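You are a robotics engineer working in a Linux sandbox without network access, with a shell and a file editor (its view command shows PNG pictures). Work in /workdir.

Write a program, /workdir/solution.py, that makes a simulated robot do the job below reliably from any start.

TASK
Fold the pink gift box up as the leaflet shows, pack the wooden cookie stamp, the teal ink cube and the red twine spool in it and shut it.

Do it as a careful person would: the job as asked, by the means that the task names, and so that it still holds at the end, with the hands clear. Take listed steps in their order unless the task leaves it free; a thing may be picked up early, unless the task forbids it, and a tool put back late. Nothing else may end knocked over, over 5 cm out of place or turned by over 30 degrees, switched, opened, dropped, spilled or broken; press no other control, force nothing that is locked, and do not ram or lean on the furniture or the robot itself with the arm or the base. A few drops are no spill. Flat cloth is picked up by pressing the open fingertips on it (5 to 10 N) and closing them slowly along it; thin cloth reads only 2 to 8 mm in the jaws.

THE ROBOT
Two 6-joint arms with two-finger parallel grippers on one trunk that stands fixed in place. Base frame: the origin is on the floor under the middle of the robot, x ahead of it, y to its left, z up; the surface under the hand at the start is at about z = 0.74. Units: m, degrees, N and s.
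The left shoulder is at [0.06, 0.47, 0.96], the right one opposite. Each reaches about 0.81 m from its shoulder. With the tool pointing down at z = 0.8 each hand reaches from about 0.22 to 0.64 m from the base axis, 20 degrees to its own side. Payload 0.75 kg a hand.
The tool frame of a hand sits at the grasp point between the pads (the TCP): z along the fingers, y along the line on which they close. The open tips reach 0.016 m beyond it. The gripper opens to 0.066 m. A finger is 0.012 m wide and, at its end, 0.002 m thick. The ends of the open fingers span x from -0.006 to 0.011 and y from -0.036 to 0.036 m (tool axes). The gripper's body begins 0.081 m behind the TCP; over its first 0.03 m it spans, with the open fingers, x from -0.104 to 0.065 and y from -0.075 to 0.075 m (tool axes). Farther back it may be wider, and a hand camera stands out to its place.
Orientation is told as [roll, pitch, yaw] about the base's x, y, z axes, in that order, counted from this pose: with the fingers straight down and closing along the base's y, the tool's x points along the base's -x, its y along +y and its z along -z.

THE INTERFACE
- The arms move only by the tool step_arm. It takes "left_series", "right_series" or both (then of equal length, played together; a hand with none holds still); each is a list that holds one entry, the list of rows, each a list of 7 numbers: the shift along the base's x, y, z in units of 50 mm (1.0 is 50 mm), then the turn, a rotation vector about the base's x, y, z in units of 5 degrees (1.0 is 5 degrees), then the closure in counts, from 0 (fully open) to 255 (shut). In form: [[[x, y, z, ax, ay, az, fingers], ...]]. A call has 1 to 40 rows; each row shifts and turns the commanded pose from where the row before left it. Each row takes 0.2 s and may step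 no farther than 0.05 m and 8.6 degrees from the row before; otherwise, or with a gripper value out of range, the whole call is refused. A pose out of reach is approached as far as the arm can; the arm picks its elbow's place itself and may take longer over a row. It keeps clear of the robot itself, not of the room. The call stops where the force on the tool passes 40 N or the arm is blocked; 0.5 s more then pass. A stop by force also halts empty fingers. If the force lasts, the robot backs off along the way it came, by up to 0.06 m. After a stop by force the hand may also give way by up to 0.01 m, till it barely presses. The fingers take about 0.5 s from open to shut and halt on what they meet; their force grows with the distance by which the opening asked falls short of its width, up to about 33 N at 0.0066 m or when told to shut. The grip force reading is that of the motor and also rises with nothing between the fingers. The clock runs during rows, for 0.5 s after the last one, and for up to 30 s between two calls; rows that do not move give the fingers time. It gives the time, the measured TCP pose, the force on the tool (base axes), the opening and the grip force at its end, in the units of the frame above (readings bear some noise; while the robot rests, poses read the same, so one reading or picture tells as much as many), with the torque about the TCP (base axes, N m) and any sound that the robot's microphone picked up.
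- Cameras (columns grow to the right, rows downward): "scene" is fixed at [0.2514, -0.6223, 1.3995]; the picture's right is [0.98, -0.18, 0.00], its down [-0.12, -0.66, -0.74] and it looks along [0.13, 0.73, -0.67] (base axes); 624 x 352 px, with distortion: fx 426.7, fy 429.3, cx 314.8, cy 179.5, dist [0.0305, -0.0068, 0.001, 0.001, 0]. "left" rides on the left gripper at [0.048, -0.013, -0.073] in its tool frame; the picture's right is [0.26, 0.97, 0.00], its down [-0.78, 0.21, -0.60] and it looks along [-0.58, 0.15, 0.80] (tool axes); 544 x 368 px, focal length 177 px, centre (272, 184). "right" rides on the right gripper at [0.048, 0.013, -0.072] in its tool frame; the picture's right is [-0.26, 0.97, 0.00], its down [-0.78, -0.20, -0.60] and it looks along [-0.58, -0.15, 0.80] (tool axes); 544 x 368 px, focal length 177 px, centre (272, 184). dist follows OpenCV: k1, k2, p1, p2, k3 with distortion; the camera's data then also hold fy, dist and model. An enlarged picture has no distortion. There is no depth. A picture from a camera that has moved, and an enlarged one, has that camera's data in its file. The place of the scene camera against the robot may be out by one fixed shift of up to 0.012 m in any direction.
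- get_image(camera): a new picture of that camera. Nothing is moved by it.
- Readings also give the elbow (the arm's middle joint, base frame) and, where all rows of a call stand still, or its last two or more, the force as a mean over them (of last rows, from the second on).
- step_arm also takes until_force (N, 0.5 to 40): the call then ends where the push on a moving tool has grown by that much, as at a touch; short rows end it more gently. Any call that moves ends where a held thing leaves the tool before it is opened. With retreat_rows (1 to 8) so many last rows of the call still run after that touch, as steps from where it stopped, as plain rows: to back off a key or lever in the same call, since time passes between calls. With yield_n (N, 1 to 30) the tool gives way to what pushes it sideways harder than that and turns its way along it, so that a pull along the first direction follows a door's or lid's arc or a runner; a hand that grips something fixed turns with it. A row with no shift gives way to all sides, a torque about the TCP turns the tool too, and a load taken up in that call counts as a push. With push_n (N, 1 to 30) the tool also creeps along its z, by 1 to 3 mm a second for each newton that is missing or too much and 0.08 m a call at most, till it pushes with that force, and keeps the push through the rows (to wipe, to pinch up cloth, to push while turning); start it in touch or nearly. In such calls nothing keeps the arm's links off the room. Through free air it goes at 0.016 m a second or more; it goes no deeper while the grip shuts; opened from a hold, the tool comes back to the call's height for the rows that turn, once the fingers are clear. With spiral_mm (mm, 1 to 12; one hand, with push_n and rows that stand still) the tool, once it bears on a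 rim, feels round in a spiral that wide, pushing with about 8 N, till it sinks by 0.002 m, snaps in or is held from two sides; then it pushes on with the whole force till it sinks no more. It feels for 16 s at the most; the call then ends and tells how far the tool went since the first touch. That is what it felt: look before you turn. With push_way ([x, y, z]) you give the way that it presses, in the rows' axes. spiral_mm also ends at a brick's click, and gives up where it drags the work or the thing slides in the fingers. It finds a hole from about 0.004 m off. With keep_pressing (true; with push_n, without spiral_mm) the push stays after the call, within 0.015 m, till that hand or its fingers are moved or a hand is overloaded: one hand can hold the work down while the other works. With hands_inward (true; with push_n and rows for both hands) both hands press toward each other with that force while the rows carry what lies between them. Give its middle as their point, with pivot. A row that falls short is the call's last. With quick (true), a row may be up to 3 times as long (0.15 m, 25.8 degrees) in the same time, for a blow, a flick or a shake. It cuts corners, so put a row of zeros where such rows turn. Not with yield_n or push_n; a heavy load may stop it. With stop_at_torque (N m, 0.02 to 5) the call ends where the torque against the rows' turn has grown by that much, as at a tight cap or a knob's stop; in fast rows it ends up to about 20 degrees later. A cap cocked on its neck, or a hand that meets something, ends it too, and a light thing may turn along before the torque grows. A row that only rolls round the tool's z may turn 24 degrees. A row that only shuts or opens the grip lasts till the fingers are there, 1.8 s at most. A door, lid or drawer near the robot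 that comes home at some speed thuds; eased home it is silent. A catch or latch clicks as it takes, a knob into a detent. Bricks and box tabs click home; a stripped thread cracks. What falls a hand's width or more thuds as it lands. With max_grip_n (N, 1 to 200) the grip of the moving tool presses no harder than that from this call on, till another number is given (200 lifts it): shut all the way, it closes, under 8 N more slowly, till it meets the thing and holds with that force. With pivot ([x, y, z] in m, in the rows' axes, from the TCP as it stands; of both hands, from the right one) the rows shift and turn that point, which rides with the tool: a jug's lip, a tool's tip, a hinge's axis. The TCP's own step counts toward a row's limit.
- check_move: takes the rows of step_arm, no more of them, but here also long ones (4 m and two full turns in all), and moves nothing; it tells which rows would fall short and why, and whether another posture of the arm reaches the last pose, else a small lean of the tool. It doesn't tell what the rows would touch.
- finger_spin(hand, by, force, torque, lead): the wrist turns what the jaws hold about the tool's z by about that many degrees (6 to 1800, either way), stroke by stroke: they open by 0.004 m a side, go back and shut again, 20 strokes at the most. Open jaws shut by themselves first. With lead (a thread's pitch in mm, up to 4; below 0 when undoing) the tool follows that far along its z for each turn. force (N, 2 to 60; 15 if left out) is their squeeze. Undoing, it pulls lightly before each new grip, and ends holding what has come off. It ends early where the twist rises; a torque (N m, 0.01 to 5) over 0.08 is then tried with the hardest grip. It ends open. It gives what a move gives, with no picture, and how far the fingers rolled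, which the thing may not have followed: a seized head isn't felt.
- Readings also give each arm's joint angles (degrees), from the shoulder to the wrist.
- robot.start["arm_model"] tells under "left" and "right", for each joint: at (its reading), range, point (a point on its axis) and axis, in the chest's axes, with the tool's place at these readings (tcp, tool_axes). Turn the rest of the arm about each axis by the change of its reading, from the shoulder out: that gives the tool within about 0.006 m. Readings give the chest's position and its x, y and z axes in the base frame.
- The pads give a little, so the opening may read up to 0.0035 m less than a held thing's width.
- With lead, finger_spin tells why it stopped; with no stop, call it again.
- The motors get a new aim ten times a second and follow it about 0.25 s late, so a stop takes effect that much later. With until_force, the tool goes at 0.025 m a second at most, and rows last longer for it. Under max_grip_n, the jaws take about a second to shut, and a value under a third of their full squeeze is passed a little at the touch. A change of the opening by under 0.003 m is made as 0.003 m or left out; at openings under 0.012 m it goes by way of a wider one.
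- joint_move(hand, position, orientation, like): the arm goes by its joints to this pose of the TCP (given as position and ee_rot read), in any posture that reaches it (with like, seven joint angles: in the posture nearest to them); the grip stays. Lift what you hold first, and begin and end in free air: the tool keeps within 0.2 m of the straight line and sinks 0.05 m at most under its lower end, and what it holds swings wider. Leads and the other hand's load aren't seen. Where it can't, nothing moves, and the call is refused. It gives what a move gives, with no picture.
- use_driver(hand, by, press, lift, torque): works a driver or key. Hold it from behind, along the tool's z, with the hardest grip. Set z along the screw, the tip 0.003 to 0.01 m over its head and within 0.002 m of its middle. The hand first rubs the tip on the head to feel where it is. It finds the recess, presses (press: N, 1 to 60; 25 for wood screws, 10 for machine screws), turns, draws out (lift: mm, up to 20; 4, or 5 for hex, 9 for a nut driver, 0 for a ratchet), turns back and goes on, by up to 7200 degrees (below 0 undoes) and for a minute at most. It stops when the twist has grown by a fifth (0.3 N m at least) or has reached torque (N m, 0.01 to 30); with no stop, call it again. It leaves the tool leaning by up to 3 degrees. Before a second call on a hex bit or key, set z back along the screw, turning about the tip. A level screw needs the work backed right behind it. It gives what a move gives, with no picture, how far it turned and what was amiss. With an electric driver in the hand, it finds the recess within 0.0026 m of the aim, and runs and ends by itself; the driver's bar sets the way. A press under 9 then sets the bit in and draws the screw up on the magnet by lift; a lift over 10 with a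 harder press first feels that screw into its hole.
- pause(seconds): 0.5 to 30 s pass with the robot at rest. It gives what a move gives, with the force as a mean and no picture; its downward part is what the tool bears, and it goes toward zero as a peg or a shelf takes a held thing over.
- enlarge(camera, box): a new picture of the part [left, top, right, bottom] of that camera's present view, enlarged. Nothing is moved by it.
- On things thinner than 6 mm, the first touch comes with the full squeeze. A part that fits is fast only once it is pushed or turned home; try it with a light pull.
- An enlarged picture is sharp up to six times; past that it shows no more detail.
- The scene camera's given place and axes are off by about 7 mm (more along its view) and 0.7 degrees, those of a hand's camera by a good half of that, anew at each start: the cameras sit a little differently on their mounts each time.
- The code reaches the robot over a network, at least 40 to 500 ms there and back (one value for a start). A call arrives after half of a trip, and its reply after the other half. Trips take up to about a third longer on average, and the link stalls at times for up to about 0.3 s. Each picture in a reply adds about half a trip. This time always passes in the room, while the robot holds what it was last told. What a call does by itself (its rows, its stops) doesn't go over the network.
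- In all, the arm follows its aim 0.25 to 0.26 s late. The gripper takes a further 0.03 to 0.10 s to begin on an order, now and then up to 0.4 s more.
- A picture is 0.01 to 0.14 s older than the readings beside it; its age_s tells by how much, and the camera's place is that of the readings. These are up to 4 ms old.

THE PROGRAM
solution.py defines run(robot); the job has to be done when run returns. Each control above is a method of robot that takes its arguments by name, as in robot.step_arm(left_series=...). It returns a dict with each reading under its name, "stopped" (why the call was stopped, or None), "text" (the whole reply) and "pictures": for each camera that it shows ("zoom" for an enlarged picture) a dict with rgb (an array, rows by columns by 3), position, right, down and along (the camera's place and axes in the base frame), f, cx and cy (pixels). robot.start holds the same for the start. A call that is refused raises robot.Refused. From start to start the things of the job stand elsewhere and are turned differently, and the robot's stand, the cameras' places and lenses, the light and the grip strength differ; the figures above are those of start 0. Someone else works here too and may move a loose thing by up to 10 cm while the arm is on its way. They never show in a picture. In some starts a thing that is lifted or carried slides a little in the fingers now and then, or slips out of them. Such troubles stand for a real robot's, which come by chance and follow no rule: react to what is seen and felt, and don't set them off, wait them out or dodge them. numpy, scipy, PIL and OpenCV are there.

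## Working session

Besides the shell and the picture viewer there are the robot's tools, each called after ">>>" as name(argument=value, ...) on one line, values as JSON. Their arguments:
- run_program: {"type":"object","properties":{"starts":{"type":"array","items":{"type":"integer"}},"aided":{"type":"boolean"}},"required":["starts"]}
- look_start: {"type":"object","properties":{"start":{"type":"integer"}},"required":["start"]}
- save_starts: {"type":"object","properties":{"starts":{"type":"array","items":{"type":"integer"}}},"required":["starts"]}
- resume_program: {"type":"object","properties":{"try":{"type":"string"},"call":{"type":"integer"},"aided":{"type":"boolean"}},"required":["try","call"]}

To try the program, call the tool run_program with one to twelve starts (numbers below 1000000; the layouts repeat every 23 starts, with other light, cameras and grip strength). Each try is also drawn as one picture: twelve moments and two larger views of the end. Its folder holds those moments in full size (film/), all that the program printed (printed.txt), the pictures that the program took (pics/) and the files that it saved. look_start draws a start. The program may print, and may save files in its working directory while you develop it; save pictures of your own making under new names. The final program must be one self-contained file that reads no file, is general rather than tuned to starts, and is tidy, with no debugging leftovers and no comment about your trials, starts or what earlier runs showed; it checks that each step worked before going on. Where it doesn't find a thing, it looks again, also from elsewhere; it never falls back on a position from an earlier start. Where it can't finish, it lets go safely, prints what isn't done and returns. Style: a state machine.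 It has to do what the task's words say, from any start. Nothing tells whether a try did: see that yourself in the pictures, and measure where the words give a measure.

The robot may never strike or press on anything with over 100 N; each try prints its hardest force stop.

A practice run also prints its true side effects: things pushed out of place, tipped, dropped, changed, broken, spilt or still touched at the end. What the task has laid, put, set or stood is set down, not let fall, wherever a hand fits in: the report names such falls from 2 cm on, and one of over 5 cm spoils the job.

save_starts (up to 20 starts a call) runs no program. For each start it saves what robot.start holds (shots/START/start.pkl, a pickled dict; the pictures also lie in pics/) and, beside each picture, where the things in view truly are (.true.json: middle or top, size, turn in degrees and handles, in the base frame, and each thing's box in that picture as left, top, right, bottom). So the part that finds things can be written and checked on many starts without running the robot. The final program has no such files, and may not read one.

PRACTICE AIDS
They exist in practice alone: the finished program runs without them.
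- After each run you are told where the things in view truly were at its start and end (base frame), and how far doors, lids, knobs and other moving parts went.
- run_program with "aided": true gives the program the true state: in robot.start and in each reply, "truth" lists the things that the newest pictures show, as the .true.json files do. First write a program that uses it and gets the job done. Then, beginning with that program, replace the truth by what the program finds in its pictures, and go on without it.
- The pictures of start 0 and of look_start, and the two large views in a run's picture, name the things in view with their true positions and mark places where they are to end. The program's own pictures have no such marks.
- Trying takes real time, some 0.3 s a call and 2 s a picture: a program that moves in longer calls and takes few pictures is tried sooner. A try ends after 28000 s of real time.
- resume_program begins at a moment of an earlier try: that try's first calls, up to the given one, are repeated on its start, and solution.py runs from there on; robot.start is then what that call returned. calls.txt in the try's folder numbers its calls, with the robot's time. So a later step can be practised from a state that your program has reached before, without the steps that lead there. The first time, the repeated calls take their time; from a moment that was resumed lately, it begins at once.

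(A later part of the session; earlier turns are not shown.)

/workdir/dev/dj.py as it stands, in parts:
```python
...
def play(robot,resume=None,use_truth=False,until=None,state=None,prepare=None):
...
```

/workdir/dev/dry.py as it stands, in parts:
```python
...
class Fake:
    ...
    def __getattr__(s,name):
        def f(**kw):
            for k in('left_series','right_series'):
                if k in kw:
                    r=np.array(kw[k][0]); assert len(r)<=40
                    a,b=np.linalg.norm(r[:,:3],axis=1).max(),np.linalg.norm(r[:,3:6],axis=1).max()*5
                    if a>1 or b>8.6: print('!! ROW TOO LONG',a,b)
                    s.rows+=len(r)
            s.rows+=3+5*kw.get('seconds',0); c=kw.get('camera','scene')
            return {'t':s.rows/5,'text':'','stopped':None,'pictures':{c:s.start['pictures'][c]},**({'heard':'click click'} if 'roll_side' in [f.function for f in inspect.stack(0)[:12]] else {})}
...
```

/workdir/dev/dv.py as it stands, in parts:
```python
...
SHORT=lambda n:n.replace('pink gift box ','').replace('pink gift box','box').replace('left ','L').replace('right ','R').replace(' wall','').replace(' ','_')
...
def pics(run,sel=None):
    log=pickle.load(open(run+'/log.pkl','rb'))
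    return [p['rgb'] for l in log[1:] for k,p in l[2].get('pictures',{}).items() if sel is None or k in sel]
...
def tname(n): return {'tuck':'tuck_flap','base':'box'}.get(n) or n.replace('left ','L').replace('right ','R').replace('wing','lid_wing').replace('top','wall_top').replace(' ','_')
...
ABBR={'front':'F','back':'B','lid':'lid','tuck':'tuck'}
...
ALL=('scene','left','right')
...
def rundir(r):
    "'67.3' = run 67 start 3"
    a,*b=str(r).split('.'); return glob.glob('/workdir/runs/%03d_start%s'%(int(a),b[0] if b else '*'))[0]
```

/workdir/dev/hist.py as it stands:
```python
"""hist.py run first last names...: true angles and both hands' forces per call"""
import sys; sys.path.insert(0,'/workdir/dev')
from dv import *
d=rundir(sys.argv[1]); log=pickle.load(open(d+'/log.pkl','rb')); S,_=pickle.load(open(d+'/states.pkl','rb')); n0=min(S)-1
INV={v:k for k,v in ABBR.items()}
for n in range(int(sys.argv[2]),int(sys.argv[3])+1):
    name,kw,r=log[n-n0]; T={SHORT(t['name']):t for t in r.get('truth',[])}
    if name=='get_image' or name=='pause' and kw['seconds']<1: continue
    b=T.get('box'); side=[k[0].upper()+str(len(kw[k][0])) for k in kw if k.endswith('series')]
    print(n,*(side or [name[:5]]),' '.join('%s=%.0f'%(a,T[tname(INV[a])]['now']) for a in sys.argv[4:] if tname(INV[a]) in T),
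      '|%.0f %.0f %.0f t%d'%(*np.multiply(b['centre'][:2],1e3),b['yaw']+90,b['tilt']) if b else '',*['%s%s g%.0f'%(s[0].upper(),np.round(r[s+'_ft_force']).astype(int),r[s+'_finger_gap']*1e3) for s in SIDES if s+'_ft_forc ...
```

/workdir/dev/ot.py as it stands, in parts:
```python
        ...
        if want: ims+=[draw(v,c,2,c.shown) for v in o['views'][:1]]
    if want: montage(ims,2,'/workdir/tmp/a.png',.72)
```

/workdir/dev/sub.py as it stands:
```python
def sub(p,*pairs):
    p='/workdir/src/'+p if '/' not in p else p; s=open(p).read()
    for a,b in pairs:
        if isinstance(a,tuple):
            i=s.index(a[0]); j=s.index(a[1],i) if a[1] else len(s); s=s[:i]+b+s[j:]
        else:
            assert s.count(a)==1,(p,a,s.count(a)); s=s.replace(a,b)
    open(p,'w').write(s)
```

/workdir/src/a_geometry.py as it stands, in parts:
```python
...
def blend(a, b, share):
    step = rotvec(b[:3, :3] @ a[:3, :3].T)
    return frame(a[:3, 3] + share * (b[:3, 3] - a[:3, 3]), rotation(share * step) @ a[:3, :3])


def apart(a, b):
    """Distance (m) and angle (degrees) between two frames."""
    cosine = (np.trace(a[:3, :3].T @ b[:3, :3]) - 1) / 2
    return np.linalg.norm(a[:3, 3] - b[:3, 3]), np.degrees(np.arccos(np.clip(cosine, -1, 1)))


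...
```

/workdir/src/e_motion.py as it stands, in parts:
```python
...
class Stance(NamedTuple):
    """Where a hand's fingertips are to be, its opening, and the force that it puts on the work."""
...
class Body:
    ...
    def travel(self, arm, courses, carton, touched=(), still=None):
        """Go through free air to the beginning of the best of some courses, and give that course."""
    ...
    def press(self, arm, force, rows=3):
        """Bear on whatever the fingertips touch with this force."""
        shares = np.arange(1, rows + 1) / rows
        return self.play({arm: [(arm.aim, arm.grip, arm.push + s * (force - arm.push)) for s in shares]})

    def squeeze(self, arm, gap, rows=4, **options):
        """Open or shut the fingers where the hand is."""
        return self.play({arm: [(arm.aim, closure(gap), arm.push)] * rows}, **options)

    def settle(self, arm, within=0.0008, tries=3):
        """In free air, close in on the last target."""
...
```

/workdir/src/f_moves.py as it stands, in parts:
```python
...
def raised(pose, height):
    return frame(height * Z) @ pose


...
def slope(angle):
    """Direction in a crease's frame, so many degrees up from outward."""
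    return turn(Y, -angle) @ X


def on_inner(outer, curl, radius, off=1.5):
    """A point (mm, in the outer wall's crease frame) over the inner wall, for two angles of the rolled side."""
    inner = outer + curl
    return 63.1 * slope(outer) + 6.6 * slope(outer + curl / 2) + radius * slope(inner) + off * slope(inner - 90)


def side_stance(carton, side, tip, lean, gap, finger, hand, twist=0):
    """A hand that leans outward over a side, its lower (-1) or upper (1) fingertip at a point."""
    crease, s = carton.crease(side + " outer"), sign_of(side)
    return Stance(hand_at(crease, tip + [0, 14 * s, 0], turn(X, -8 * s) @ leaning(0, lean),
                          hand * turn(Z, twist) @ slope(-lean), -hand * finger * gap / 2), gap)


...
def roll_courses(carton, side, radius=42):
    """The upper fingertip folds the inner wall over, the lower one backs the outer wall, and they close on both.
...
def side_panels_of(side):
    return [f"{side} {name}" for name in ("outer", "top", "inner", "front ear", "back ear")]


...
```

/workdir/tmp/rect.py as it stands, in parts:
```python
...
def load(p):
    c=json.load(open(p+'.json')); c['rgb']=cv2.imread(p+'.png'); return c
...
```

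```bash
cd /workdir
for a in "68.3 269 284" "67.12 255 268" "69.2 270 292" "69.17 302 322"; do echo == $a; python dev/hist.py $a Lo Lt Li F B Lfe Lbe | sed 's/ R\[.*//' | cut -c1-130; done
```

```text
== 68.3 269 284
269 L34 Lo=48 Lt=20 Li=1 B=92 |359 240 -64 t0 L[3 0 3] g66
270 L5 Lo=48 Lt=20 Li=1 B=92 Lfe=88 Lbe=88 |359 240 -64 t0 L[2 0 2] g66
271 L2 Lo=48 Lt=20 Li=1 B=92 Lfe=88 Lbe=88 |359 240 -64 t0 L[-10   2   1] g66
272 L2 Lo=48 Lt=20 Li=1 B=92 Lfe=88 Lbe=88 |359 240 -64 t0 L[11 -2 -3] g66
273 L2 Lo=48 Lt=20 Li=1 B=92 Lfe=88 Lbe=88 |359 240 -64 t0 L[ 7 -1 -3] g66
274 L32 Lo=89 Lt=74 Li=72 F=91 B=91 Lfe=90 Lbe=90 |358 241 -63 t0 L[ 5 -2  0] g37
275 L5 Lo=90 Lt=71 Li=109 F=91 B=91 Lfe=90 Lbe=90 |359 241 -65 t0 L[0 0 4] g11
276 R2 Lo=90 Lt=70 Li=110 F=91 B=91 Lfe=90 Lbe=90 |359 241 -65 t0 L[0 0 2] g11
277 L1 Lo=90 Lt=71 Li=109 F=91 B=91 Lfe=90 Lbe=90 |359 241 -64 t0 L[-3 -2 17] g11
278 L4 Lo=90 Lt=71 Li=109 F=91 B=91 Lfe=90 Lbe=90 |359 241 -65 t0 L[-2 -1 16] g11
279 L2 Lo=90 Lt=80 Li=101 F=91 B=91 Lfe=90 Lbe=90 |359 241 -65 t0 L[ 3 -4  5] g16
280 L3 Lo=90 Lt=80 Li=101 F=91 B=91 Lfe=90 Lbe=90 |360 241 -65 t0 L[-1 -3  3] g16
281 L3 Lo=90 Lt=79 Li=101 F=91 B=91 Lfe=90 Lbe=90 |358 242 -64 t0 L[-1  0 -1] g35
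282 L8 Lo=90 Lt=79 Li=101 B=91 Lfe=90 Lbe=90 |358 242 -64 t0 L[-1  0 -5] g35
283 L6 F=91 B=91 |358 242 -64 t0 L[-1  0 -4] g66
284 joint F=91 B=91 |358 242 -64 t0 L[ 8 -4  1] g66
== 67.12 255 268
255 L5 Lo=50 Lt=24 Li=1 B=87 Lfe=82 Lbe=93 |352 244 -63 t0 L[2 0 3] g66
256 L2 Lo=50 Lt=24 Li=1 B=87 Lfe=82 Lbe=93 |352 244 -63 t0 L[-6  0  2] g66
257 L2 Lo=50 Lt=24 Li=1 B=87 Lfe=82 Lbe=93 |352 244 -63 t0 L[ 9  0 -2] g66
258 L2 Lo=50 Lt=24 Li=1 B=87 Lfe=82 Lbe=93 |352 244 -63 t0 L[ 7  0 -4] g66
259 L32 Lo=90 Lt=93 Li=51 F=85 B=86 Lfe=90 Lbe=93 |352 244 -63 t0 L[ 5 -2  1] g36
260 L5 Lo=90 Lt=82 Li=85 F=86 B=87 Lfe=90 Lbe=90 |355 242 -65 t0 L[-17   4  26] g18
261 L4 Lo=90 Lt=78 Li=91 F=86 B=87 Lfe=90 Lbe=90 |355 242 -65 t0 L[-15   4  27] g17
262 L2 Lo=90 Lt=71 Li=109 F=86 B=87 Lfe=90 Lbe=90 |355 242 -65 t0 L[ 2 -3 13] g15
263 L3 Lo=90 Lt=70 Li=110 F=86 B=87 Lfe=90 Lbe=90 |355 242 -65 t0 L[-8  2 10] g15
264 L3 Lo=90 Lt=81 Li=99 F=87 B=87 Lfe=90 Lbe=90 |355 242 -65 t0 L[-1 -3 10] g11
265 L4 Lo=90 Lt=81 Li=99 F=88 B=87 Lfe=90 Lbe=90 |355 242 -65 t0 L[-4  0 10] g10
266 L3 Lo=90 Lt=83 Li=97 F=88 B=87 Lfe=90 Lbe=90 |353 244 -63 t0 L[ 8 -7  9] g16
267 L3 Lo=90 Lt=84 Li=97 F=88 B=87 Lfe=90 Lbe=90 |353 243 -63 t0 L[ 1 -2  2] g16
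268 L3 Lo=90 Lt=83 Li=96 F=88 B=87 Lfe=90 Lbe=90 |353 244 -63 t0 L[-2  1 -2] g35
== 69.2 270 292
270 L40 Lt=25 Li=1 B=92 |343 249 -63 t0 L[-13   1  -1] g66
271 L5 Lo=48 Lt=25 Li=1 B=92 Lfe=88 |343 249 -63 t0 L[2 0 3] g66
272 L2 Lo=48 Lt=25 Li=1 B=92 Lfe=88 Lbe=91 |343 249 -63 t0 L[-7  1  1] g66
273 L2 Lo=48 Lt=25 Li=1 B=92 Lfe=88 Lbe=91 |343 249 -63 t0 L[-7  1  0] g66
274 L2 Lo=48 Lt=25 Li=1 B=92 Lfe=88 Lbe=91 |343 249 -63 t0 L[-12   2   2] g66
275 L31 Lo=90 Lt=72 Li=77 F=91 B=91 Lfe=90 Lbe=91 |342 250 -62 t0 L[ 6 -2  0] g35
276 L5 Lo=90 Lt=69 Li=111 F=91 B=91 Lfe=90 Lbe=90 |341 251 -62 t0 L[-6  2  8] g14
277 L4 Lo=90 Lt=67 Li=112 F=91 B=91 Lfe=90 Lbe=90 |341 251 -62 t0 L[-6  1  7] g12
278 L2 Lo=90 Lt=68 Li=112 F=91 B=91 Lfe=90 Lbe=90 |340 252 -62 t0 L[ 6 -4  2] g17
279 L3 Lo=90 Lt=68 Li=112 F=91 B=91 Lfe=90 Lbe=90 |341 252 -62 t0 L[-1 -1 -3] g18
280 L3 Lo=90 Lt=61 Li=119 F=91 B=91 Lfe=90 Lbe=90 |341 252 -62 t0 L[-6  2  5] g10
281 L4 Lo=90 Lt=61 Li=119 F=91 B=91 Lfe=90 Lbe=90 |341 252 -62 t0 L[-6  1  6] g10
282 L3 Lo=90 Lt=65 Li=114 F=91 B=91 Lfe=90 Lbe=90 |340 253 -62 t0 L[ 7 -3  4] g18
283 L3 Lo=90 Lt=65 Li=115 F=91 B=91 Lfe=90 Lbe=90 |341 252 -63 t1 L[ 1 -2 -3] g17
284 L3 Lo=90 Lt=60 Li=119 F=91 B=91 Lfe=90 Lbe=90 |341 253 -63 t0 L[-6  1  3] g10
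285 L4 Lo=90 Lt=60 Li=119 F=91 B=91 Lfe=90 Lbe=90 |341 253 -63 t0 L[-6  1  2] g10
286 L3 Lo=90 Lt=64 Li=116 F=91 B=91 Lfe=90 Lbe=90 |338 254 -61 t0 L[ 6 -2  5] g18
287 L3 Lo=90 Lt=64 Li=116 F=91 B=91 Lfe=90 Lbe=90 |340 253 -62 t1 L[-2  0 -3] g18
288 L3 Lo=90 Lt=60 Li=119 F=91 B=91 Lfe=90 Lbe=90 |340 253 -63 t1 L[-6  2  2] g10
289 L3 Lo=90 Lt=60 Li=119 F=91 B=91 Lfe=90 Lbe=90 |340 253 -63 t1 L[-6  2  2] g10
290 L3 Lo=89 Lt=58 Li=108 F=91 B=91 Lfe=90 Lbe=90 |340 254 -62 t1 L[-5  1  3] g36
291 L6 Lo=52 Lt=38 Li=71 B=91 Lfe=88 Lbe=89 |339 254 -62 t0 L[-1  0 -4] g36
292 L8 F=91 B=91 |339 254 -62 t0 L[4 0 0] g66
== 69.17 302 322
302 L38 Lt=22 Li=1 F=88 B=92 |350 254 -63 t0 L[-12   0   0] g66
303 L5 Lo=48 Lt=22 Li=1 B=92 Lfe=85 Lbe=90 |350 254 -63 t0 L[2 1 3] g66
304 L2 Lo=48 Lt=22 Li=1 B=92 Lfe=85 Lbe=90 |349 254 -63 t0 L[-11   2   1] g66
305 L31 Lo=89 Lt=76 Li=73 F=87 B=91 Lfe=89 Lbe=90 |348 255 -62 t0 L[ 6 -2 -1] g37
306 L5 Lo=90 Lt=69 Li=111 F=87 B=91 Lfe=90 Lbe=90 |348 255 -62 t0 L[-8  2  7] g13
307 L4 Lo=90 Lt=68 Li=112 F=87 B=91 Lfe=90 Lbe=90 |349 255 -62 t0 L[-6  0  8] g12
308 L2 Lo=90 Lt=78 Li=103 F=87 B=91 Lfe=90 Lbe=90 |348 256 -62 t0 L[ 7 -4  3] g17
309 L3 Lo=90 Lt=78 Li=103 F=87 B=91 Lfe=90 Lbe=90 |349 256 -63 t1 L[ 0  0 -1] g17
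310 L3 Lo=90 Lt=64 Li=115 F=87 B=91 Lfe=90 Lbe=90 |349 256 -63 t0 L[-5  1  5] g11
311 L4 Lo=90 Lt=64 Li=115 F=87 B=91 Lfe=90 Lbe=90 |349 256 -63 t0 L[-4  0  6] g10
312 L3 Lo=90 Lt=73 Li=108 F=87 B=91 Lfe=90 Lbe=90 |347 258 -62 t0 L[ 5 -3  3] g18
313 L3 Lo=90 Lt=72 Li=108 F=87 B=91 Lfe=90 Lbe=90 |349 257 -63 t1 L[ 3 -2 -1] g17
314 L3 Lo=90 Lt=63 Li=116 F=87 B=90 Lfe=90 Lbe=90 |349 257 -63 t0 L[-1 -1  1] g10
315 R2 Lo=90 Lt=66 Li=114 F=87 B=88 Lfe=90 Lbe=90 |348 260 -63 t1 L[ 2 -1  0] g10
316 L1 Lo=90 Lt=66 Li=114 F=87 B=88 Lfe=90 Lbe=90 |348 260 -63 t1 L[ 4 -2 -6] g11
317 L4 Lo=90 Lt=65 Li=114 F=87 B=88 Lfe=90 Lbe=90 |348 260 -63 t1 L[ 6 -2 -5] g10
318 L3 Lo=90 Lt=75 Li=106 F=87 B=88 Lfe=90 Lbe=90 |346 261 -62 t1 L[ 8 -4  6] g18
319 L3 Lo=90 Lt=74 Li=106 F=87 B=88 Lfe=90 Lbe=90 |348 260 -63 t2 L[-2  0 -6] g18
320 L3 Lo=90 Lt=61 Li=119 F=87 B=88 Lfe=90 Lbe=90 |349 261 -64 t1 L[0 0 0] g9
321 R2 Lo=90 Lt=60 Li=119 F=87 B=88 Lfe=90 Lbe=90 |349 261 -64 t1 L[0 0 0] g9
322 L2 Lo=90 Lt=60 Li=119 F=87 B=88 Lfe=90 Lbe=90 |349 261 -64 t1 L[-1 -1  1] g9
```

```bash
cd /workdir && sed -n '/def trace_steps/,$p' dev/dv.py && cat > solution.py <<'EOF'
import sys; sys.path.insert(0,'/workdir/dev')
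import dv
from dj import *
def note(body,tag):
    T=body.robot.seen; a=body.left
    print(tag,*['%s=%.0f'%(ABBR[n],T[tname(n)]['now']) for n in('left outer','left top','left inner') if tname(n) in T],'F',a.force.round(),'g%.1f'%(a.gap*1e3),'z%.1f'%((a.pose[2,3]-TABLE)*1e3),'t%d'%T['box']['tilt'] if 'box' in T else '')
def roll_side(body, carton, side):
    arm, clicks = body.left, body.clicks
    course = body.travel(arm, roll_courses(carton, side), carton, side_panels_of(side))
    body.go({arm: course.near}, 0.06)
    body.settle(arm)
    body.go({arm: course.push + course.fold}, 0.04, max_grip_n=200); note(body,'fold')
    body.go({arm: course.close}, 0.03); note(body,'close')
    up=blend(course.seat[0].pose,course.seat[1].pose,-2/13)
    for grip,pose in ((6,up),(4,up),(6,course.close[-1].pose),(10,up)):
        body.go({arm:[Stance(pose,0.012)]},0.03,max_grip_n=200); note(body,'up')
        body.squeeze(arm, 0, 6, max_grip_n=grip); note(body,'grip %d'%grip)
        for k in range(1,6):
            body.go({arm:[Stance(raised(pose,-.0008*k),0,-5*k*Z)]},.01); note(body,'  %d'%k)
            if body.clicks>=clicks+2 or arm.force[2]>28: break
        if body.clicks>=clicks+2: break
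        body.press(arm,0*Z)
    body.press(arm, 0 * Z)
    body.squeeze(arm, 0.035, 3,max_grip_n=200); note(body,'open')
    raise KeyboardInterrupt
dv.roll_side=roll_side
def run(robot):
    try: play(robot,resume=('69.2',269))
    except KeyboardInterrupt: pass
EOF
```

```text
def trace_steps(R,B,G,arm,stances,names,ref,speed=.04):
    """one call per stance; prints angles, box place, tip in the ref frame (mm), lag and force"""
    for k,st in enumerate(stances):
        B.go({arm:[st]},speed); c=truth(R,G); I=inverse(ref)
        print(k,' '.join('%s=%.0f'%(ABBR[n],R.seen[tname(n)]['now']) for n in names if tname(n) in R.seen),'|%.0f %.0f %.0f'%tuple(c.place*[1e3,1e3,57.3]),
              'tip',np.round(apply(I,arm.pose[:3,3])*1e3).astype(int),'lag',np.round(I[:3,:3]@(arm.pose-arm.target)[:3,3]*1e3).astype(int),'F',np.round(I[:3,:3]@arm.force).astype(int),'g%.0f'%(arm.gap*1e3))

def real(robot): return type(robot).__name__!='Fake'
def rundir(r):
    "'67.3' = run 67 start 3"
    a,*b=str(r).split('.'); return glob.glob('/workdir/runs/%03d_start%s'%(int(a),b[0] if b else '*'))[0]
```

>>> resume_program(try="069_start2", call=269, aided=true)

```text
start 2: the program ran to its end; ended at 619 s after 45 calls; force stops 0; side effects: gift box lid is still touched; gift box left inner is still touched; gift box right dust is still touched; picture: runs/070_start2/film.png
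truly, at the start (base frame, m): pink gift box middle [0.321, 0.235, 0.741], turned -66.0 degrees; wooden cookie stamp middle [0.287, -0.069, 0.753], turned -177.0 degrees; pink gift box inside top [0.325, 0.236, 0.743], turned -66.0 degrees; teal ink cube middle [0.29, -0.143, 0.753], turned -177.0 degrees; red twine spool middle [0.293, -0.218, 0.753], turned -177.0 degrees; pink gift box lid middle [0.486, 0.307, 0.741], turned to -0.0 degrees (shut 90.0, open 0.0); pink gift box back wall middle [0.404, 0.271, 0.741], turned to -0.0 degrees (shut 90.0, open 0.0); pink gift box left lid wing middle [0.444, 0.404, 0.741], turned to 0.0 degrees (shut 90.0, open 0.0); pink gift box left back ear middle [0.356, 0.377, 0.741], turned to 0.0 degrees (shut 90.0, open 0.0); pink gift box tuck flap middle [0.564, 0.342, 0.741], turned to -0.0 degrees (shut 90.0, open 0.0); pink gift box right lid wing middle [0.529, 0.211, 0.741], turned to 0.0 degrees (shut 90.0, open 0.0); pink gift box right back ear middle [0.45, 0.164, 0.741], turned to 0.0 degrees (shut 90.0, open 0.0); pink gift box left outer wall middle [0.271, 0.349, 0.741], turned to -0.0 degrees (shut 90.0, open 0.0); pink gift box left wall top middle [0.257, 0.381, 0.741], turned to 0.0 degrees (shut 90.0, open 0.0); pink gift box right outer wall middle [0.372, 0.12, 0.741], turned to -0.0 degrees (shut 90.0, open 0.0); pink gift box left inner wall middle [0.243, 0.412, 0.741], turned to 0.0 degrees (shut 90.0, open 0.0)
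truly, at the end (base frame, m): pink gift box middle [0.341, 0.254, 0.744], turned -154.0 degrees; wooden cookie stamp middle [0.287, -0.069, 0.753], turned -177.0 degrees; pink gift box inside top [0.343, 0.25, 0.746], turned -154.0 degrees; teal ink cube middle [0.29, -0.143, 0.753], turned -177.0 degrees; red twine spool middle [0.293, -0.218, 0.753], turned -177.0 degrees; pink gift box left front ear middle [0.408, 0.321, 0.776], turned to 89.5 degrees (shut 90.0, open 0.0); pink gift box left outer wall middle [0.426, 0.293, 0.777], turned to 89.5 degrees (shut 90.0, open 0.0); pink gift box left inner wall middle [0.415, 0.288, 0.781], turned to 110.0 degrees (shut 90.0, open 0.0); pink gift box right lid wing middle [0.271, 0.153, 0.863], turned to 0.8 degrees (shut 90.0, open 0.0); pink gift box left wall top middle [0.423, 0.291, 0.81], turned to 58.7 degrees (shut 90.0, open 0.0); pink gift box left back ear middle [0.436, 0.262, 0.774], turned to 89.5 degrees (shut 90.0, open 0.0); pink gift box lid middle [0.366, 0.199, 0.862], turned to 2.5 degrees (shut 90.0, open 0.0); pink gift box right back ear middle [0.262, 0.149, 0.772], turned to -1.0 degrees (shut 90.0, open 0.0); pink gift box front wall middle [0.316, 0.305, 0.778], turned to 90.4 degrees (shut 90.0, open 0.0); pink gift box back wall middle [0.367, 0.2, 0.774], turned to 90.6 degrees (shut 90.0, open 0.0); pink gift box tuck flap middle [0.366, 0.2, 0.948], turned to 0.1 degrees (shut 90.0, open 0.0)
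truly, parts that move: pink gift box lid turns from 90 (shut) to 0 (open) degrees: -0 at the start, -1.3 to 4.5 on the way, 2.5 at the end; pink gift box back wall turns from 90 (shut) to 0 (open) degrees: -0 at the start, -0 to 92.3 on the way, 90.6 at the end; pink gift box left lid wing turns from 90 (shut) to 0 (open) degrees: 0 at the start, -20.9 to 46.8 on the way, -3 at the end; pink gift box left back ear turns from 90 (shut) to 0 (open) degrees: 0 at the start, -1.9 to 157 on the way, 89.5 at the end; pink gift box tuck flap turns from 90 (shut) to 0 (open) degrees: -0 at the start, -0 to 0.1 on the way, 0.1 at the end; pink gift box right lid wing turns from 90 (shut) to 0 (open) degrees: 0 at the start, -0.2 to 0.9 on the way, 0.8 at the end; pink gift box right back ear turns from 90 (shut) to 0 (open) degrees: 0 at the start, -2 to 0.2 on the way, -1 at the end; pink gift box left outer wall turns from 90 (shut) to 0 (open) degrees: -0 at the start, -0.4 to 90.4 on the way, 89.5 at the end
[269 553s] roll_side
fold Lo=90 Lt=71 Li=77 F [ 7. -2. -0.] g35.0 z39.3 t0
  [276] row 3 (left hand): the held thing left the tool
  [278] row 3 (left hand): the held thing left the tool
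close Lo=90 Lt=69 Li=111 F [-5. -1. 16.] g11.2 z30.5 t0
up Lo=90 Lt=65 Li=114 F [-8.  2.  2.] g12.5 z23.5 t0
grip 6 Lo=90 Lt=65 Li=115 F [-8.  1.  2.] g10.7 z23.5 t0
  1 Lo=90 Lt=65 Li=115 F [ 4. -2.  5.] g10.7 z23.3 t0
  2 Lo=90 Lt=65 Li=115 F [ 3. -4.  6.] g10.7 z22.6 t0
  3 Lo=90 Lt=65 Li=115 F [ 4. -2.  7.] g11.0 z19.5 t0
  4 Lo=90 Lt=65 Li=115 F [ 5. -3.  8.] g11.0 z16.9 t0
  5 Lo=90 Lt=65 Li=115 F [ 4. -1.  7.] g11.2 z12.8 t0
up Lo=90 Lt=65 Li=115 F [  1.   1. -10.] g10.5 z18.8 t4
grip 4 Lo=90 Lt=65 Li=115 F [ 0.  0. -3.] g10.5 z19.5 t4
  1 Lo=90 Lt=65 Li=115 F [ 3. -0.  1.] g10.5 z19.3 t3
  2 Lo=90 Lt=65 Li=115 F [2. 0. 2.] g10.5 z18.7 t3
  3 Lo=90 Lt=65 Li=115 F [-0.  2.  3.] g11.0 z14.2 t0
  4 Lo=90 Lt=65 Li=115 F [ 2. -1.  9.] g11.0 z13.3 t0
  5 Lo=90 Lt=65 Li=115 F [ 3. -0.  7.] g11.0 z11.2 t0
up Lo=90 Lt=64 Li=116 F [ 8. -2. -8.] g11.5 z20.3 t4
grip 6 Lo=90 Lt=64 Li=116 F [ 8. -1. -2.] g11.8 z20.9 t4
  1 Lo=90 Lt=64 Li=116 F [2. 1. 3.] g11.8 z21.0 t4
  2 Lo=90 Lt=64 Li=116 F [1. 2. 4.] g12.0 z20.2 t4
  3 Lo=90 Lt=64 Li=116 F [3. 0. 6.] g12.3 z17.1 t3
  4 Lo=90 Lt=64 Li=116 F [1. 2. 5.] g12.5 z12.9 t1
  5 Lo=90 Lt=64 Li=116 F [4. 0. 8.] g12.5 z11.1 t0
up Lo=90 Lt=63 Li=117 F [-8.  2. -2.] g9.0 z22.5 t3
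grip 10 Lo=90 Lt=63 Li=117 F [-4.  1.  0.] g9.5 z22.3 t3
  1 Lo=90 Lt=63 Li=117 F [2. 0. 2.] g9.5 z21.8 t3
  2 Lo=90 Lt=63 Li=117 F [3. 0. 4.] g9.5 z18.9 t3
  3 Lo=90 Lt=62 Li=118 F [1. 1. 2.] g9.7 z13.9 t1
  4 Lo=90 Lt=62 Li=118 F [ 2. -0.  8.] g9.7 z13.1 t0
  5 Lo=90 Lt=62 Li=117 F [ 3.  0. 11.] g10.0 z12.3 t0
open Lo=90 Lt=59 Li=110 F [-1.  2. -6.] g34.8 z20.2 t2
[314 619s] end, real 161s
```

```bash
cd /workdir
cat > dev/tabs.py <<'EOF'
import sys; sys.path.insert(0,'/workdir/dev')
from dv import *
im=np.full((520,900,3),255,np.uint8)
def px(y,z): return int(60+(y-3)*60),int(460-(z+.5)*90)
for y in range(3,17): cv2.line(im,px(y,-.5),px(y,4.5),(225,225,225)); cv2.putText(im,str(y),px(y,-.8),0,.45,(0,0,0))
for z in np.arange(0,4.6,.5): cv2.line(im,px(3,z),px(16,z),(225,225,225)); cv2.putText(im,'%.1f'%z,px(2.2,z),0,.45,(0,0,0))
for run in sys.argv[1:]:
    log=pickle.load(open(rundir(run)+'/log.pkl','rb')); clicked={}
    for n,(name,kw,r) in enumerate(log):
        T={SHORT(t['name']):t for t in r.get('truth',[])}
        for s in SIDES:
            try: o,t,i=(T[tname(s+' '+k)]['now'] for k in('outer','top','inner'))
            except KeyError: continue
            if o<85 or t+i<160 or 'left_series' not in kw: continue
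            if 'click' in str(r.get('heard')) and s not in clicked: clicked[s]=n; print(run,n,s,'click at',o,t,i)
            p=63.1*slope(o)+6.6*slope(o+t)+63.6*slope(o+t+i); F=r['left_ft_force'][2]
            col=(0,160,0) if s in clicked else (0,0,255) if F>9 else (255,120,0)
            cv2.circle(im,px(-p[0],p[2]),4 if clicked.get(s)==n else 2,col,-1)
    del log
cv2.imwrite('tmp/a.png',im)
EOF
python dev/tabs.py 48 50 66 67.12 68.3 69.0 69.2 69.4 69.17 69.18 70.2
```

```text
48 18 left click at 90.4 79.6 100.7
50 86 right click at 90.0 79.8 100.6
66 277 left click at 90.3 79.8 100.5
67.12 264 left click at 90.4 81.2 99.1
67.12 364 right click at 89.7 79.7 99.8
68.3 30 left click at 90.4 79.8 100.6
```

View /workdir/tmp/a.png

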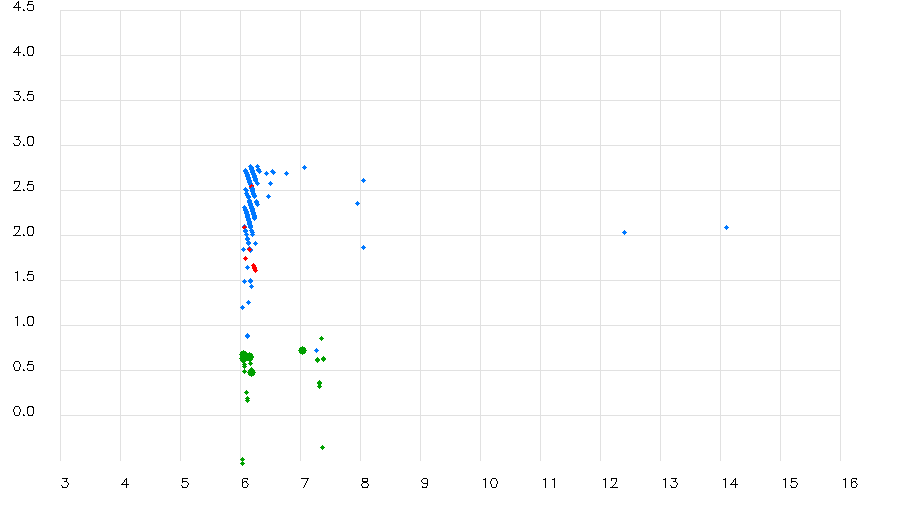

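```bash
cd /workdir && cat > dev/rollx.py <<'EOF'
import sys; sys.path.insert(0,'/workdir/dev')
import dv
from dj import *
def note(body,tag):
    T=body.robot.seen; a=body.left
    print(tag,*['%.1f'%(T[tname(n)]['now']) for n in('left top','left inner') if tname(n) in T],'F%.0f'%a.force[2],'g%.1f'%(a.gap*1e3),'z%.1f'%((a.pose[2,3]-TABLE)*1e3),'t%d'%T['box']['tilt'] if 'box' in T and T['box']['tilt'] else '')
def experiment(robot,resume,seat):
    def roll_side(body, carton, side):
        arm, clicks = body.left, body.clicks
        course = body.travel(arm, roll_courses(carton, side), carton, side_panels_of(side))
        body.go({arm: course.near}, 0.06)
        body.settle(arm)
        body.go({arm: course.push + course.fold}, 0.04, max_grip_n=200); note(body,'fold')
        at=lambda lean: blend(course.seat[0].pose,course.seat[1].pose,(-4-lean)/13)
        seat(body,arm,course,at,lambda: body.clicks>=clicks+2)
        body.press(arm, 0 * Z)
        body.squeeze(arm, 0.035, 3,max_grip_n=200); note(body,'open')
        raise KeyboardInterrupt
    dv.roll_side=roll_side
    try: play(robot,resume=resume)
    except KeyboardInterrupt: pass
EOF
cat > solution.py <<'EOF'
import sys; sys.path.insert(0,'/workdir/dev')
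from rollx import *
def seat(body,arm,course,at,done):
    body.go({arm: course.close}, 0.03); note(body,'close')
    for grip,lean in ((10,-12),(18,-12),(200,-12)):
        body.go({arm:[Stance(raised(at(lean),.004),0.022)]},0.03,max_grip_n=200); note(body,'up')
        body.squeeze(arm, 0, 7, max_grip_n=grip); note(body,'grip %d'%grip)
        for k in range(1,8):
            body.go({arm:[Stance(raised(at(lean),.004),0,-6*k*Z)]},.01); note(body,'  %d'%k)
            if done(): return
            if arm.force[2]>27 or arm.pose[2,3]<TABLE+.014: break
        body.press(arm,0*Z)
def run(robot): experiment(robot,('69.2',269),seat)
EOF
```

```text
(no output)
```

>>> resume_program(try="069_start2", call=269, aided=true)

```text
start 2: the program ran to its end; ended at 611 s after 38 calls; force stops 0; side effects: gift box lid is still touched; gift box left inner is still touched; picture: runs/071_start2/film.png
truly, at the start (base frame, m): pink gift box middle [0.321, 0.235, 0.741], turned -66.0 degrees; wooden cookie stamp middle [0.287, -0.069, 0.753], turned -177.0 degrees; pink gift box inside top [0.325, 0.236, 0.743], turned -66.0 degrees; teal ink cube middle [0.29, -0.143, 0.753], turned -177.0 degrees; red twine spool middle [0.293, -0.218, 0.753], turned -177.0 degrees; pink gift box lid middle [0.486, 0.307, 0.741], turned to -0.0 degrees (shut 90.0, open 0.0); pink gift box back wall middle [0.404, 0.271, 0.741], turned to -0.0 degrees (shut 90.0, open 0.0); pink gift box left lid wing middle [0.444, 0.404, 0.741], turned to 0.0 degrees (shut 90.0, open 0.0); pink gift box left back ear middle [0.356, 0.377, 0.741], turned to 0.0 degrees (shut 90.0, open 0.0); pink gift box tuck flap middle [0.564, 0.342, 0.741], turned to -0.0 degrees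 (shut 90.0, open 0.0); pink gift box right lid wing middle [0.529, 0.211, 0.741], turned to 0.0 degrees (shut 90.0, open 0.0); pink gift box right back ear middle [0.45, 0.164, 0.741], turned to 0.0 degrees (shut 90.0, open 0.0); pink gift box left outer wall middle [0.271, 0.349, 0.741], turned to -0.0 degrees (shut 90.0, open 0.0); pink gift box left wall top middle [0.257, 0.381, 0.741], turned to 0.0 degrees (shut 90.0, open 0.0); pink gift box right outer wall middle [0.372, 0.12, 0.741], turned to -0.0 degrees (shut 90.0, open 0.0); pink gift box left inner wall middle [0.243, 0.412, 0.741], turned to 0.0 degrees (shut 90.0, open 0.0)
truly, at the end (base frame, m): pink gift box middle [0.337, 0.255, 0.742], turned -152.0 degrees; wooden cookie stamp middle [0.287, -0.069, 0.753], turned -177.0 degrees; pink gift box inside top [0.338, 0.252, 0.744], turned -152.0 degrees; teal ink cube middle [0.29, -0.143, 0.753], turned -177.0 degrees; red twine spool middle [0.293, -0.218, 0.753], turned -177.0 degrees; pink gift box left outer wall middle [0.419, 0.299, 0.775], turned to 89.6 degrees (shut 90.0, open 0.0); pink gift box left inner wall middle [0.409, 0.293, 0.779], turned to 110.4 degrees (shut 90.0, open 0.0); pink gift box left front ear middle [0.401, 0.325, 0.773], turned to 89.5 degrees (shut 90.0, open 0.0); pink gift box left wall top middle [0.416, 0.297, 0.808], turned to 59.4 degrees (shut 90.0, open 0.0); pink gift box right lid wing middle [0.269, 0.154, 0.863], turned to -0.2 degrees (shut 90.0, open 0.0); pink gift box left back ear middle [0.431, 0.268, 0.773], turned to 89.5 degrees (shut 90.0, open 0.0); pink gift box lid middle [0.363, 0.203, 0.863], turned to -0.7 degrees (shut 90.0, open 0.0); pink gift box right back ear middle [0.261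, 0.149, 0.771], turned to -1.0 degrees (shut 90.0, open 0.0); pink gift box front wall middle [0.309, 0.307, 0.774], turned to 91.3 degrees (shut 90.0, open 0.0); pink gift box left lid wing middle [0.457, 0.251, 0.864], turned to -3.0 degrees (shut 90.0, open 0.0); pink gift box back wall middle [0.364, 0.203, 0.774], turned to 90.7 degrees (shut 90.0, open 0.0)
truly, parts that move: pink gift box lid turns from 90 (shut) to 0 (open) degrees: -0 at the start, -1.9 to 4.4 on the way, -0.7 at the end; pink gift box back wall turns from 90 (shut) to 0 (open) degrees: -0 at the start, -0 to 92.3 on the way, 90.7 at the end; pink gift box left lid wing turns from 90 (shut) to 0 (open) degrees: 0 at the start, -20.9 to 46.8 on the way, -3 at the end; pink gift box left back ear turns from 90 (shut) to 0 (open) degrees: 0 at the start, -1.9 to 157 on the way, 89.5 at the end; pink gift box tuck flap turns from 90 (shut) to 0 (open) degrees: -0 at the start, -0 to 0.1 on the way, 0.1 at the end; pink gift box right lid wing turns from 90 (shut) to 0 (open) degrees: 0 at the start, -0.2 to 0.2 on the way, -0.2 at the end; pink gift box right back ear turns from 90 (shut) to 0 (open) degrees: 0 at the start, -2 to 0.2 on the way, -1 at the end; pink gift box left outer wall turns from 90 (shut) to 0 (open) degrees: -0 at the start, -0.4 to 90.4 on the way, 89.6 at the end
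[269 553s] roll_side
fold 73.8 73.7 F1 g36.5 z39.1 
close 67.8 112.1 F7 g13.8 z25.9 
up 66.6 106.9 F-5 g21.7 z25.2 
grip 10 64.7 115.1 F-0 g15.0 z25.7 
  1 64.5 115.3 F7 g15.0 z26.2 
  2 64.5 115.3 F10 g15.0 z26.4 
  3 64.5 115.3 F15 g15.0 z26.0 
  4 64.5 115.3 F14 g15.0 z25.2 
  5 64.5 115.3 F14 g15.5 z22.3 
  6 64.5 115.3 F14 g15.5 z18.5 
  7 64.5 115.3 F14 g15.0 z14.9 
up 62.3 111.9 F-6 g22.7 z25.9 t2
grip 18 62.3 117.4 F0 g13.8 z26.7 t2
  1 61.9 117.7 F6 g13.5 z26.9 t2
  2 62.1 117.6 F9 g13.8 z24.8 t1
  3 62.1 117.6 F8 g13.8 z22.0 
  4 62.1 117.6 F9 g14.3 z20.8 
  5 62.1 117.6 F11 g14.3 z20.7 
  6 62.1 117.6 F16 g14.3 z20.8 
  7 62.1 117.6 F19 g14.3 z20.9 
up 61.2 114.5 F-5 g22.5 z25.3 t1
grip 200 60.0 119.6 F1 g13.8 z26.3 t1
  1 59.9 119.7 F7 g13.5 z26.7 t1
  2 60.8 118.8 F12 g13.8 z25.6 t1
  3 60.9 118.8 F12 g13.8 z23.8 
  4 60.9 118.8 F16 g13.8 z23.9 
  5 60.8 118.8 F17 g13.8 z24.1 
  6 60.8 118.9 F21 g13.8 z24.2 
  7 60.8 118.9 F25 g13.8 z24.3 
open 59.4 110.4 F-4 g34.8 z26.6 t1
[307 611s] end, real 126s
```

```bash
cd /workdir
python - <<'EOF'
import sys; sys.path.insert(0,'dev')
from sub import sub
sub('dev/rollx.py',("""        at=lambda lean: blend(course.seat[0].pose,course.seat[1].pose,(-4-lean)/13)
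""","""        hand,twist=next((h,t) for h,t in product((1,-1),(0,7,-7)) if apart(side_stance(carton,side,on_inner(90,180,42),-4,course.seat[0].gap,1,h,t).pose,course.seat[0].pose)[1]<.1)
        def at(lean,d=41):
            l=np.radians(-lean); gap=(9.5+d*np.sin(l))/np.cos(l)
            return side_stance(carton,side,np.array([-8,0,63.1-d*np.cos(l)-gap*np.sin(l)]),lean,gap*MM,1,hand,twist).pose
        print('hand',hand,twist,[why(body,arm,[Stance(at(l),.02)],carton,side_panels_of(side)) for l in(-17,-24,-30)])
"""))
EOF
cat > solution.py <<'EOF'
import sys; sys.path.insert(0,'/workdir/dev')
from rollx import *
def seat(body,arm,course,at,done):
    body.go({arm: course.close}, 0.03); note(body,'close')
    for force in (10,16):
        body.go({arm:[Stance(at(-3),0.016)]},0.03); note(body,'up')
        body.squeeze(arm, 0, 5); note(body,'grip')
        body.press(arm,-force*Z); note(body,'press')
        for lean in range(-7,-32,-4):
            body.go({arm:[Stance(at(lean),0,-force*Z)]},.02); note(body,'  %d'%lean)
            if done(): return
        body.squeeze(arm,.04,3); body.press(arm,0*Z)
def run(robot): experiment(robot,('69.2',269),seat)
EOF
```

```text
(no output)
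```

>>> resume_program(try="069_start2", call=269, aided=true)

```text
start 2: the program ran to its end; ended at 635 s after 41 calls; force stops 0; side effects: gift box lid is still touched; picture: runs/072_start2/film.png
truly, at the start (base frame, m): pink gift box middle [0.321, 0.235, 0.741], turned -66.0 degrees; wooden cookie stamp middle [0.287, -0.069, 0.753], turned -177.0 degrees; pink gift box inside top [0.325, 0.236, 0.743], turned -66.0 degrees; teal ink cube middle [0.29, -0.143, 0.753], turned -177.0 degrees; red twine spool middle [0.293, -0.218, 0.753], turned -177.0 degrees; pink gift box lid middle [0.486, 0.307, 0.741], turned to -0.0 degrees (shut 90.0, open 0.0); pink gift box back wall middle [0.404, 0.271, 0.741], turned to -0.0 degrees (shut 90.0, open 0.0); pink gift box left lid wing middle [0.444, 0.404, 0.741], turned to 0.0 degrees (shut 90.0, open 0.0); pink gift box left back ear middle [0.356, 0.377, 0.741], turned to 0.0 degrees (shut 90.0, open 0.0); pink gift box tuck flap middle [0.564, 0.342, 0.741], turned to -0.0 degrees (shut 90.0, open 0.0); pink gift box right lid wing middle [0.529, 0.211, 0.741], turned to 0.0 degrees (shut 90.0, open 0.0); pink gift box right back ear middle [0.45, 0.164, 0.741], turned to 0.0 degrees (shut 90.0, open 0.0); pink gift box left outer wall middle [0.271, 0.349, 0.741], turned to -0.0 degrees (shut 90.0, open 0.0); pink gift box left wall top middle [0.257, 0.381, 0.741], turned to 0.0 degrees (shut 90.0, open 0.0); pink gift box right outer wall middle [0.372, 0.12, 0.741], turned to -0.0 degrees (shut 90.0, open 0.0); pink gift box left inner wall middle [0.243, 0.412, 0.741], turned to 0.0 degrees (shut 90.0, open 0.0)
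truly, at the end (base frame, m): pink gift box middle [0.339, 0.254, 0.742], turned -152.0 degrees; pink gift box inside top [0.341, 0.251, 0.744], turned -152.0 degrees; pink gift box left outer wall middle [0.421, 0.298, 0.774], turned to 89.7 degrees (shut 90.0, open 0.0); pink gift box left inner wall middle [0.415, 0.295, 0.776], turned to 101.0 degrees (shut 90.0, open 0.0); pink gift box left front ear middle [0.403, 0.325, 0.772], turned to 89.5 degrees (shut 90.0, open 0.0); pink gift box left wall top middle [0.418, 0.296, 0.806], turned to 78.3 degrees (shut 90.0, open 0.0); pink gift box right lid wing middle [0.273, 0.153, 0.863], turned to -0.2 degrees (shut 90.0, open 0.0); pink gift box left back ear middle [0.434, 0.268, 0.772], turned to 89.5 degrees (shut 90.0, open 0.0); pink gift box lid middle [0.366, 0.202, 0.863], turned to -0.4 degrees (shut 90.0, open 0.0); pink gift box right back ear middle [0.264, 0.147, 0.772], turned to -1.0 degrees (shut 90.0, open 0.0); pink gift box front wall middle [0.311, 0.305, 0.773], turned to 91.1 degrees (shut 90.0, open 0.0); pink gift box back wall middle [0.367, 0.202, 0.774], turned to 90.7 degrees (shut 90.0, open 0.0); pink gift box left lid wing middle [0.459, 0.251, 0.864], turned to -3.0 degrees (shut 90.0, open 0.0); pink gift box tuck flap middle [0.365, 0.203, 0.948], turned to 0.1 degrees (shut 90.0, open 0.0); pink gift box right outer wall middle [0.229, 0.195, 0.742], turned to 0.5 degrees (shut 90.0, open 0.0); pink gift box right wall top middle [0.198, 0.179, 0.742], turned to 1.2 degrees (shut 90.0, open 0.0)
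truly, parts that move: pink gift box lid turns from 90 (shut) to 0 (open) degrees: -0 at the start, -1 to -0 on the way, -0.4 at the end; pink gift box back wall turns from 90 (shut) to 0 (open) degrees: -0 at the start, -0 to 92.3 on the way, 90.7 at the end; pink gift box left lid wing turns from 90 (shut) to 0 (open) degrees: 0 at the start, -3 to 0 on the way, -3 at the end; pink gift box left back ear turns from 90 (shut) to 0 (open) degrees: 0 at the start, 0 to 90.8 on the way, 89.5 at the end; pink gift box tuck flap turns from 90 (shut) to 0 (open) degrees: -0 at the start, -0 to 0.1 on the way, 0.1 at the end; pink gift box right lid wing turns from 90 (shut) to 0 (open) degrees: 0 at the start, -0.2 to 0 on the way, -0.2 at the end; pink gift box right back ear turns from 90 (shut) to 0 (open) degrees: 0 at the start, -1 to 0 on the way, -1 at the end; pink gift box left outer wall turns from 90 (shut) to 0 (open) degrees: -0 at the start, -0 to 90.4 on the way, 89.7 at the end
[269 553s] roll_side
fold 73.5 75.4 F-1 g35.2 z39.3 
hand -1 -7 ['post 0.02 (d0.35 pitch22 slack13) front/fing64@0:4', 'post 0.02 (d0.34 pitch21 slack46) front/fing64@0:3', 'post 0.01 (d0.33 pitch24 slack24) front/fing64@0:3']
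close 68.0 111.9 F7 g13.8 z25.8 
up 67.0 107.9 F2 g17.5 z21.5 
grip 67.8 112.2 F2 g10.0 z21.5 
press 67.8 112.2 F10 g9.7 z21.8 
  -7 70.0 110.1 F2 g10.5 z21.4 
  -11 72.9 107.2 F4 g13.5 z21.0 
  -15 73.5 106.6 F4 g16.3 z20.6 
  -19 74.0 106.2 F3 g19.5 z20.6 
roll_side: the left hand does not reach [0.44 0.3  0.76]
     Lt=73 Li=106 |353 246 -63  ~ 0.68 0.60 0.61 err 2.9 3.2 0.2 Lt73:-47 Li106:-106
[294 603s] roll_side
fold 72.6 106.4 F-3 g35.5 z37.9 
hand -1 -7 ['post 0.03 (d0.35 pitch21 slack22) front/fing64@0:5', 'post 0.02 (d0.34 pitch21 slack46) front/fing64@0:3', 'post 0.01 (d0.33 pitch24 slack25) front/fing64@0:4']
close 71.6 108.5 F5 g13.8 z25.5 
up 71.0 108.1 F2 g16.8 z23.5 
grip 70.4 109.7 F3 g9.7 z23.5 
press 70.5 109.6 F9 g9.7 z23.6 
  -7 73.8 106.4 F2 g10.5 z23.3 
  -11 77.4 102.9 F2 g13.0 z22.8 
  -15 79.3 101.0 F4 g16.0 z22.7 
  [308] SOUND heard click, click
  -19 79.5 100.8 F3 g19.0 z23.0 
open 78.3 101.0 F-3 g35.2 z25.0 
[310 634s] end, real 196s
```

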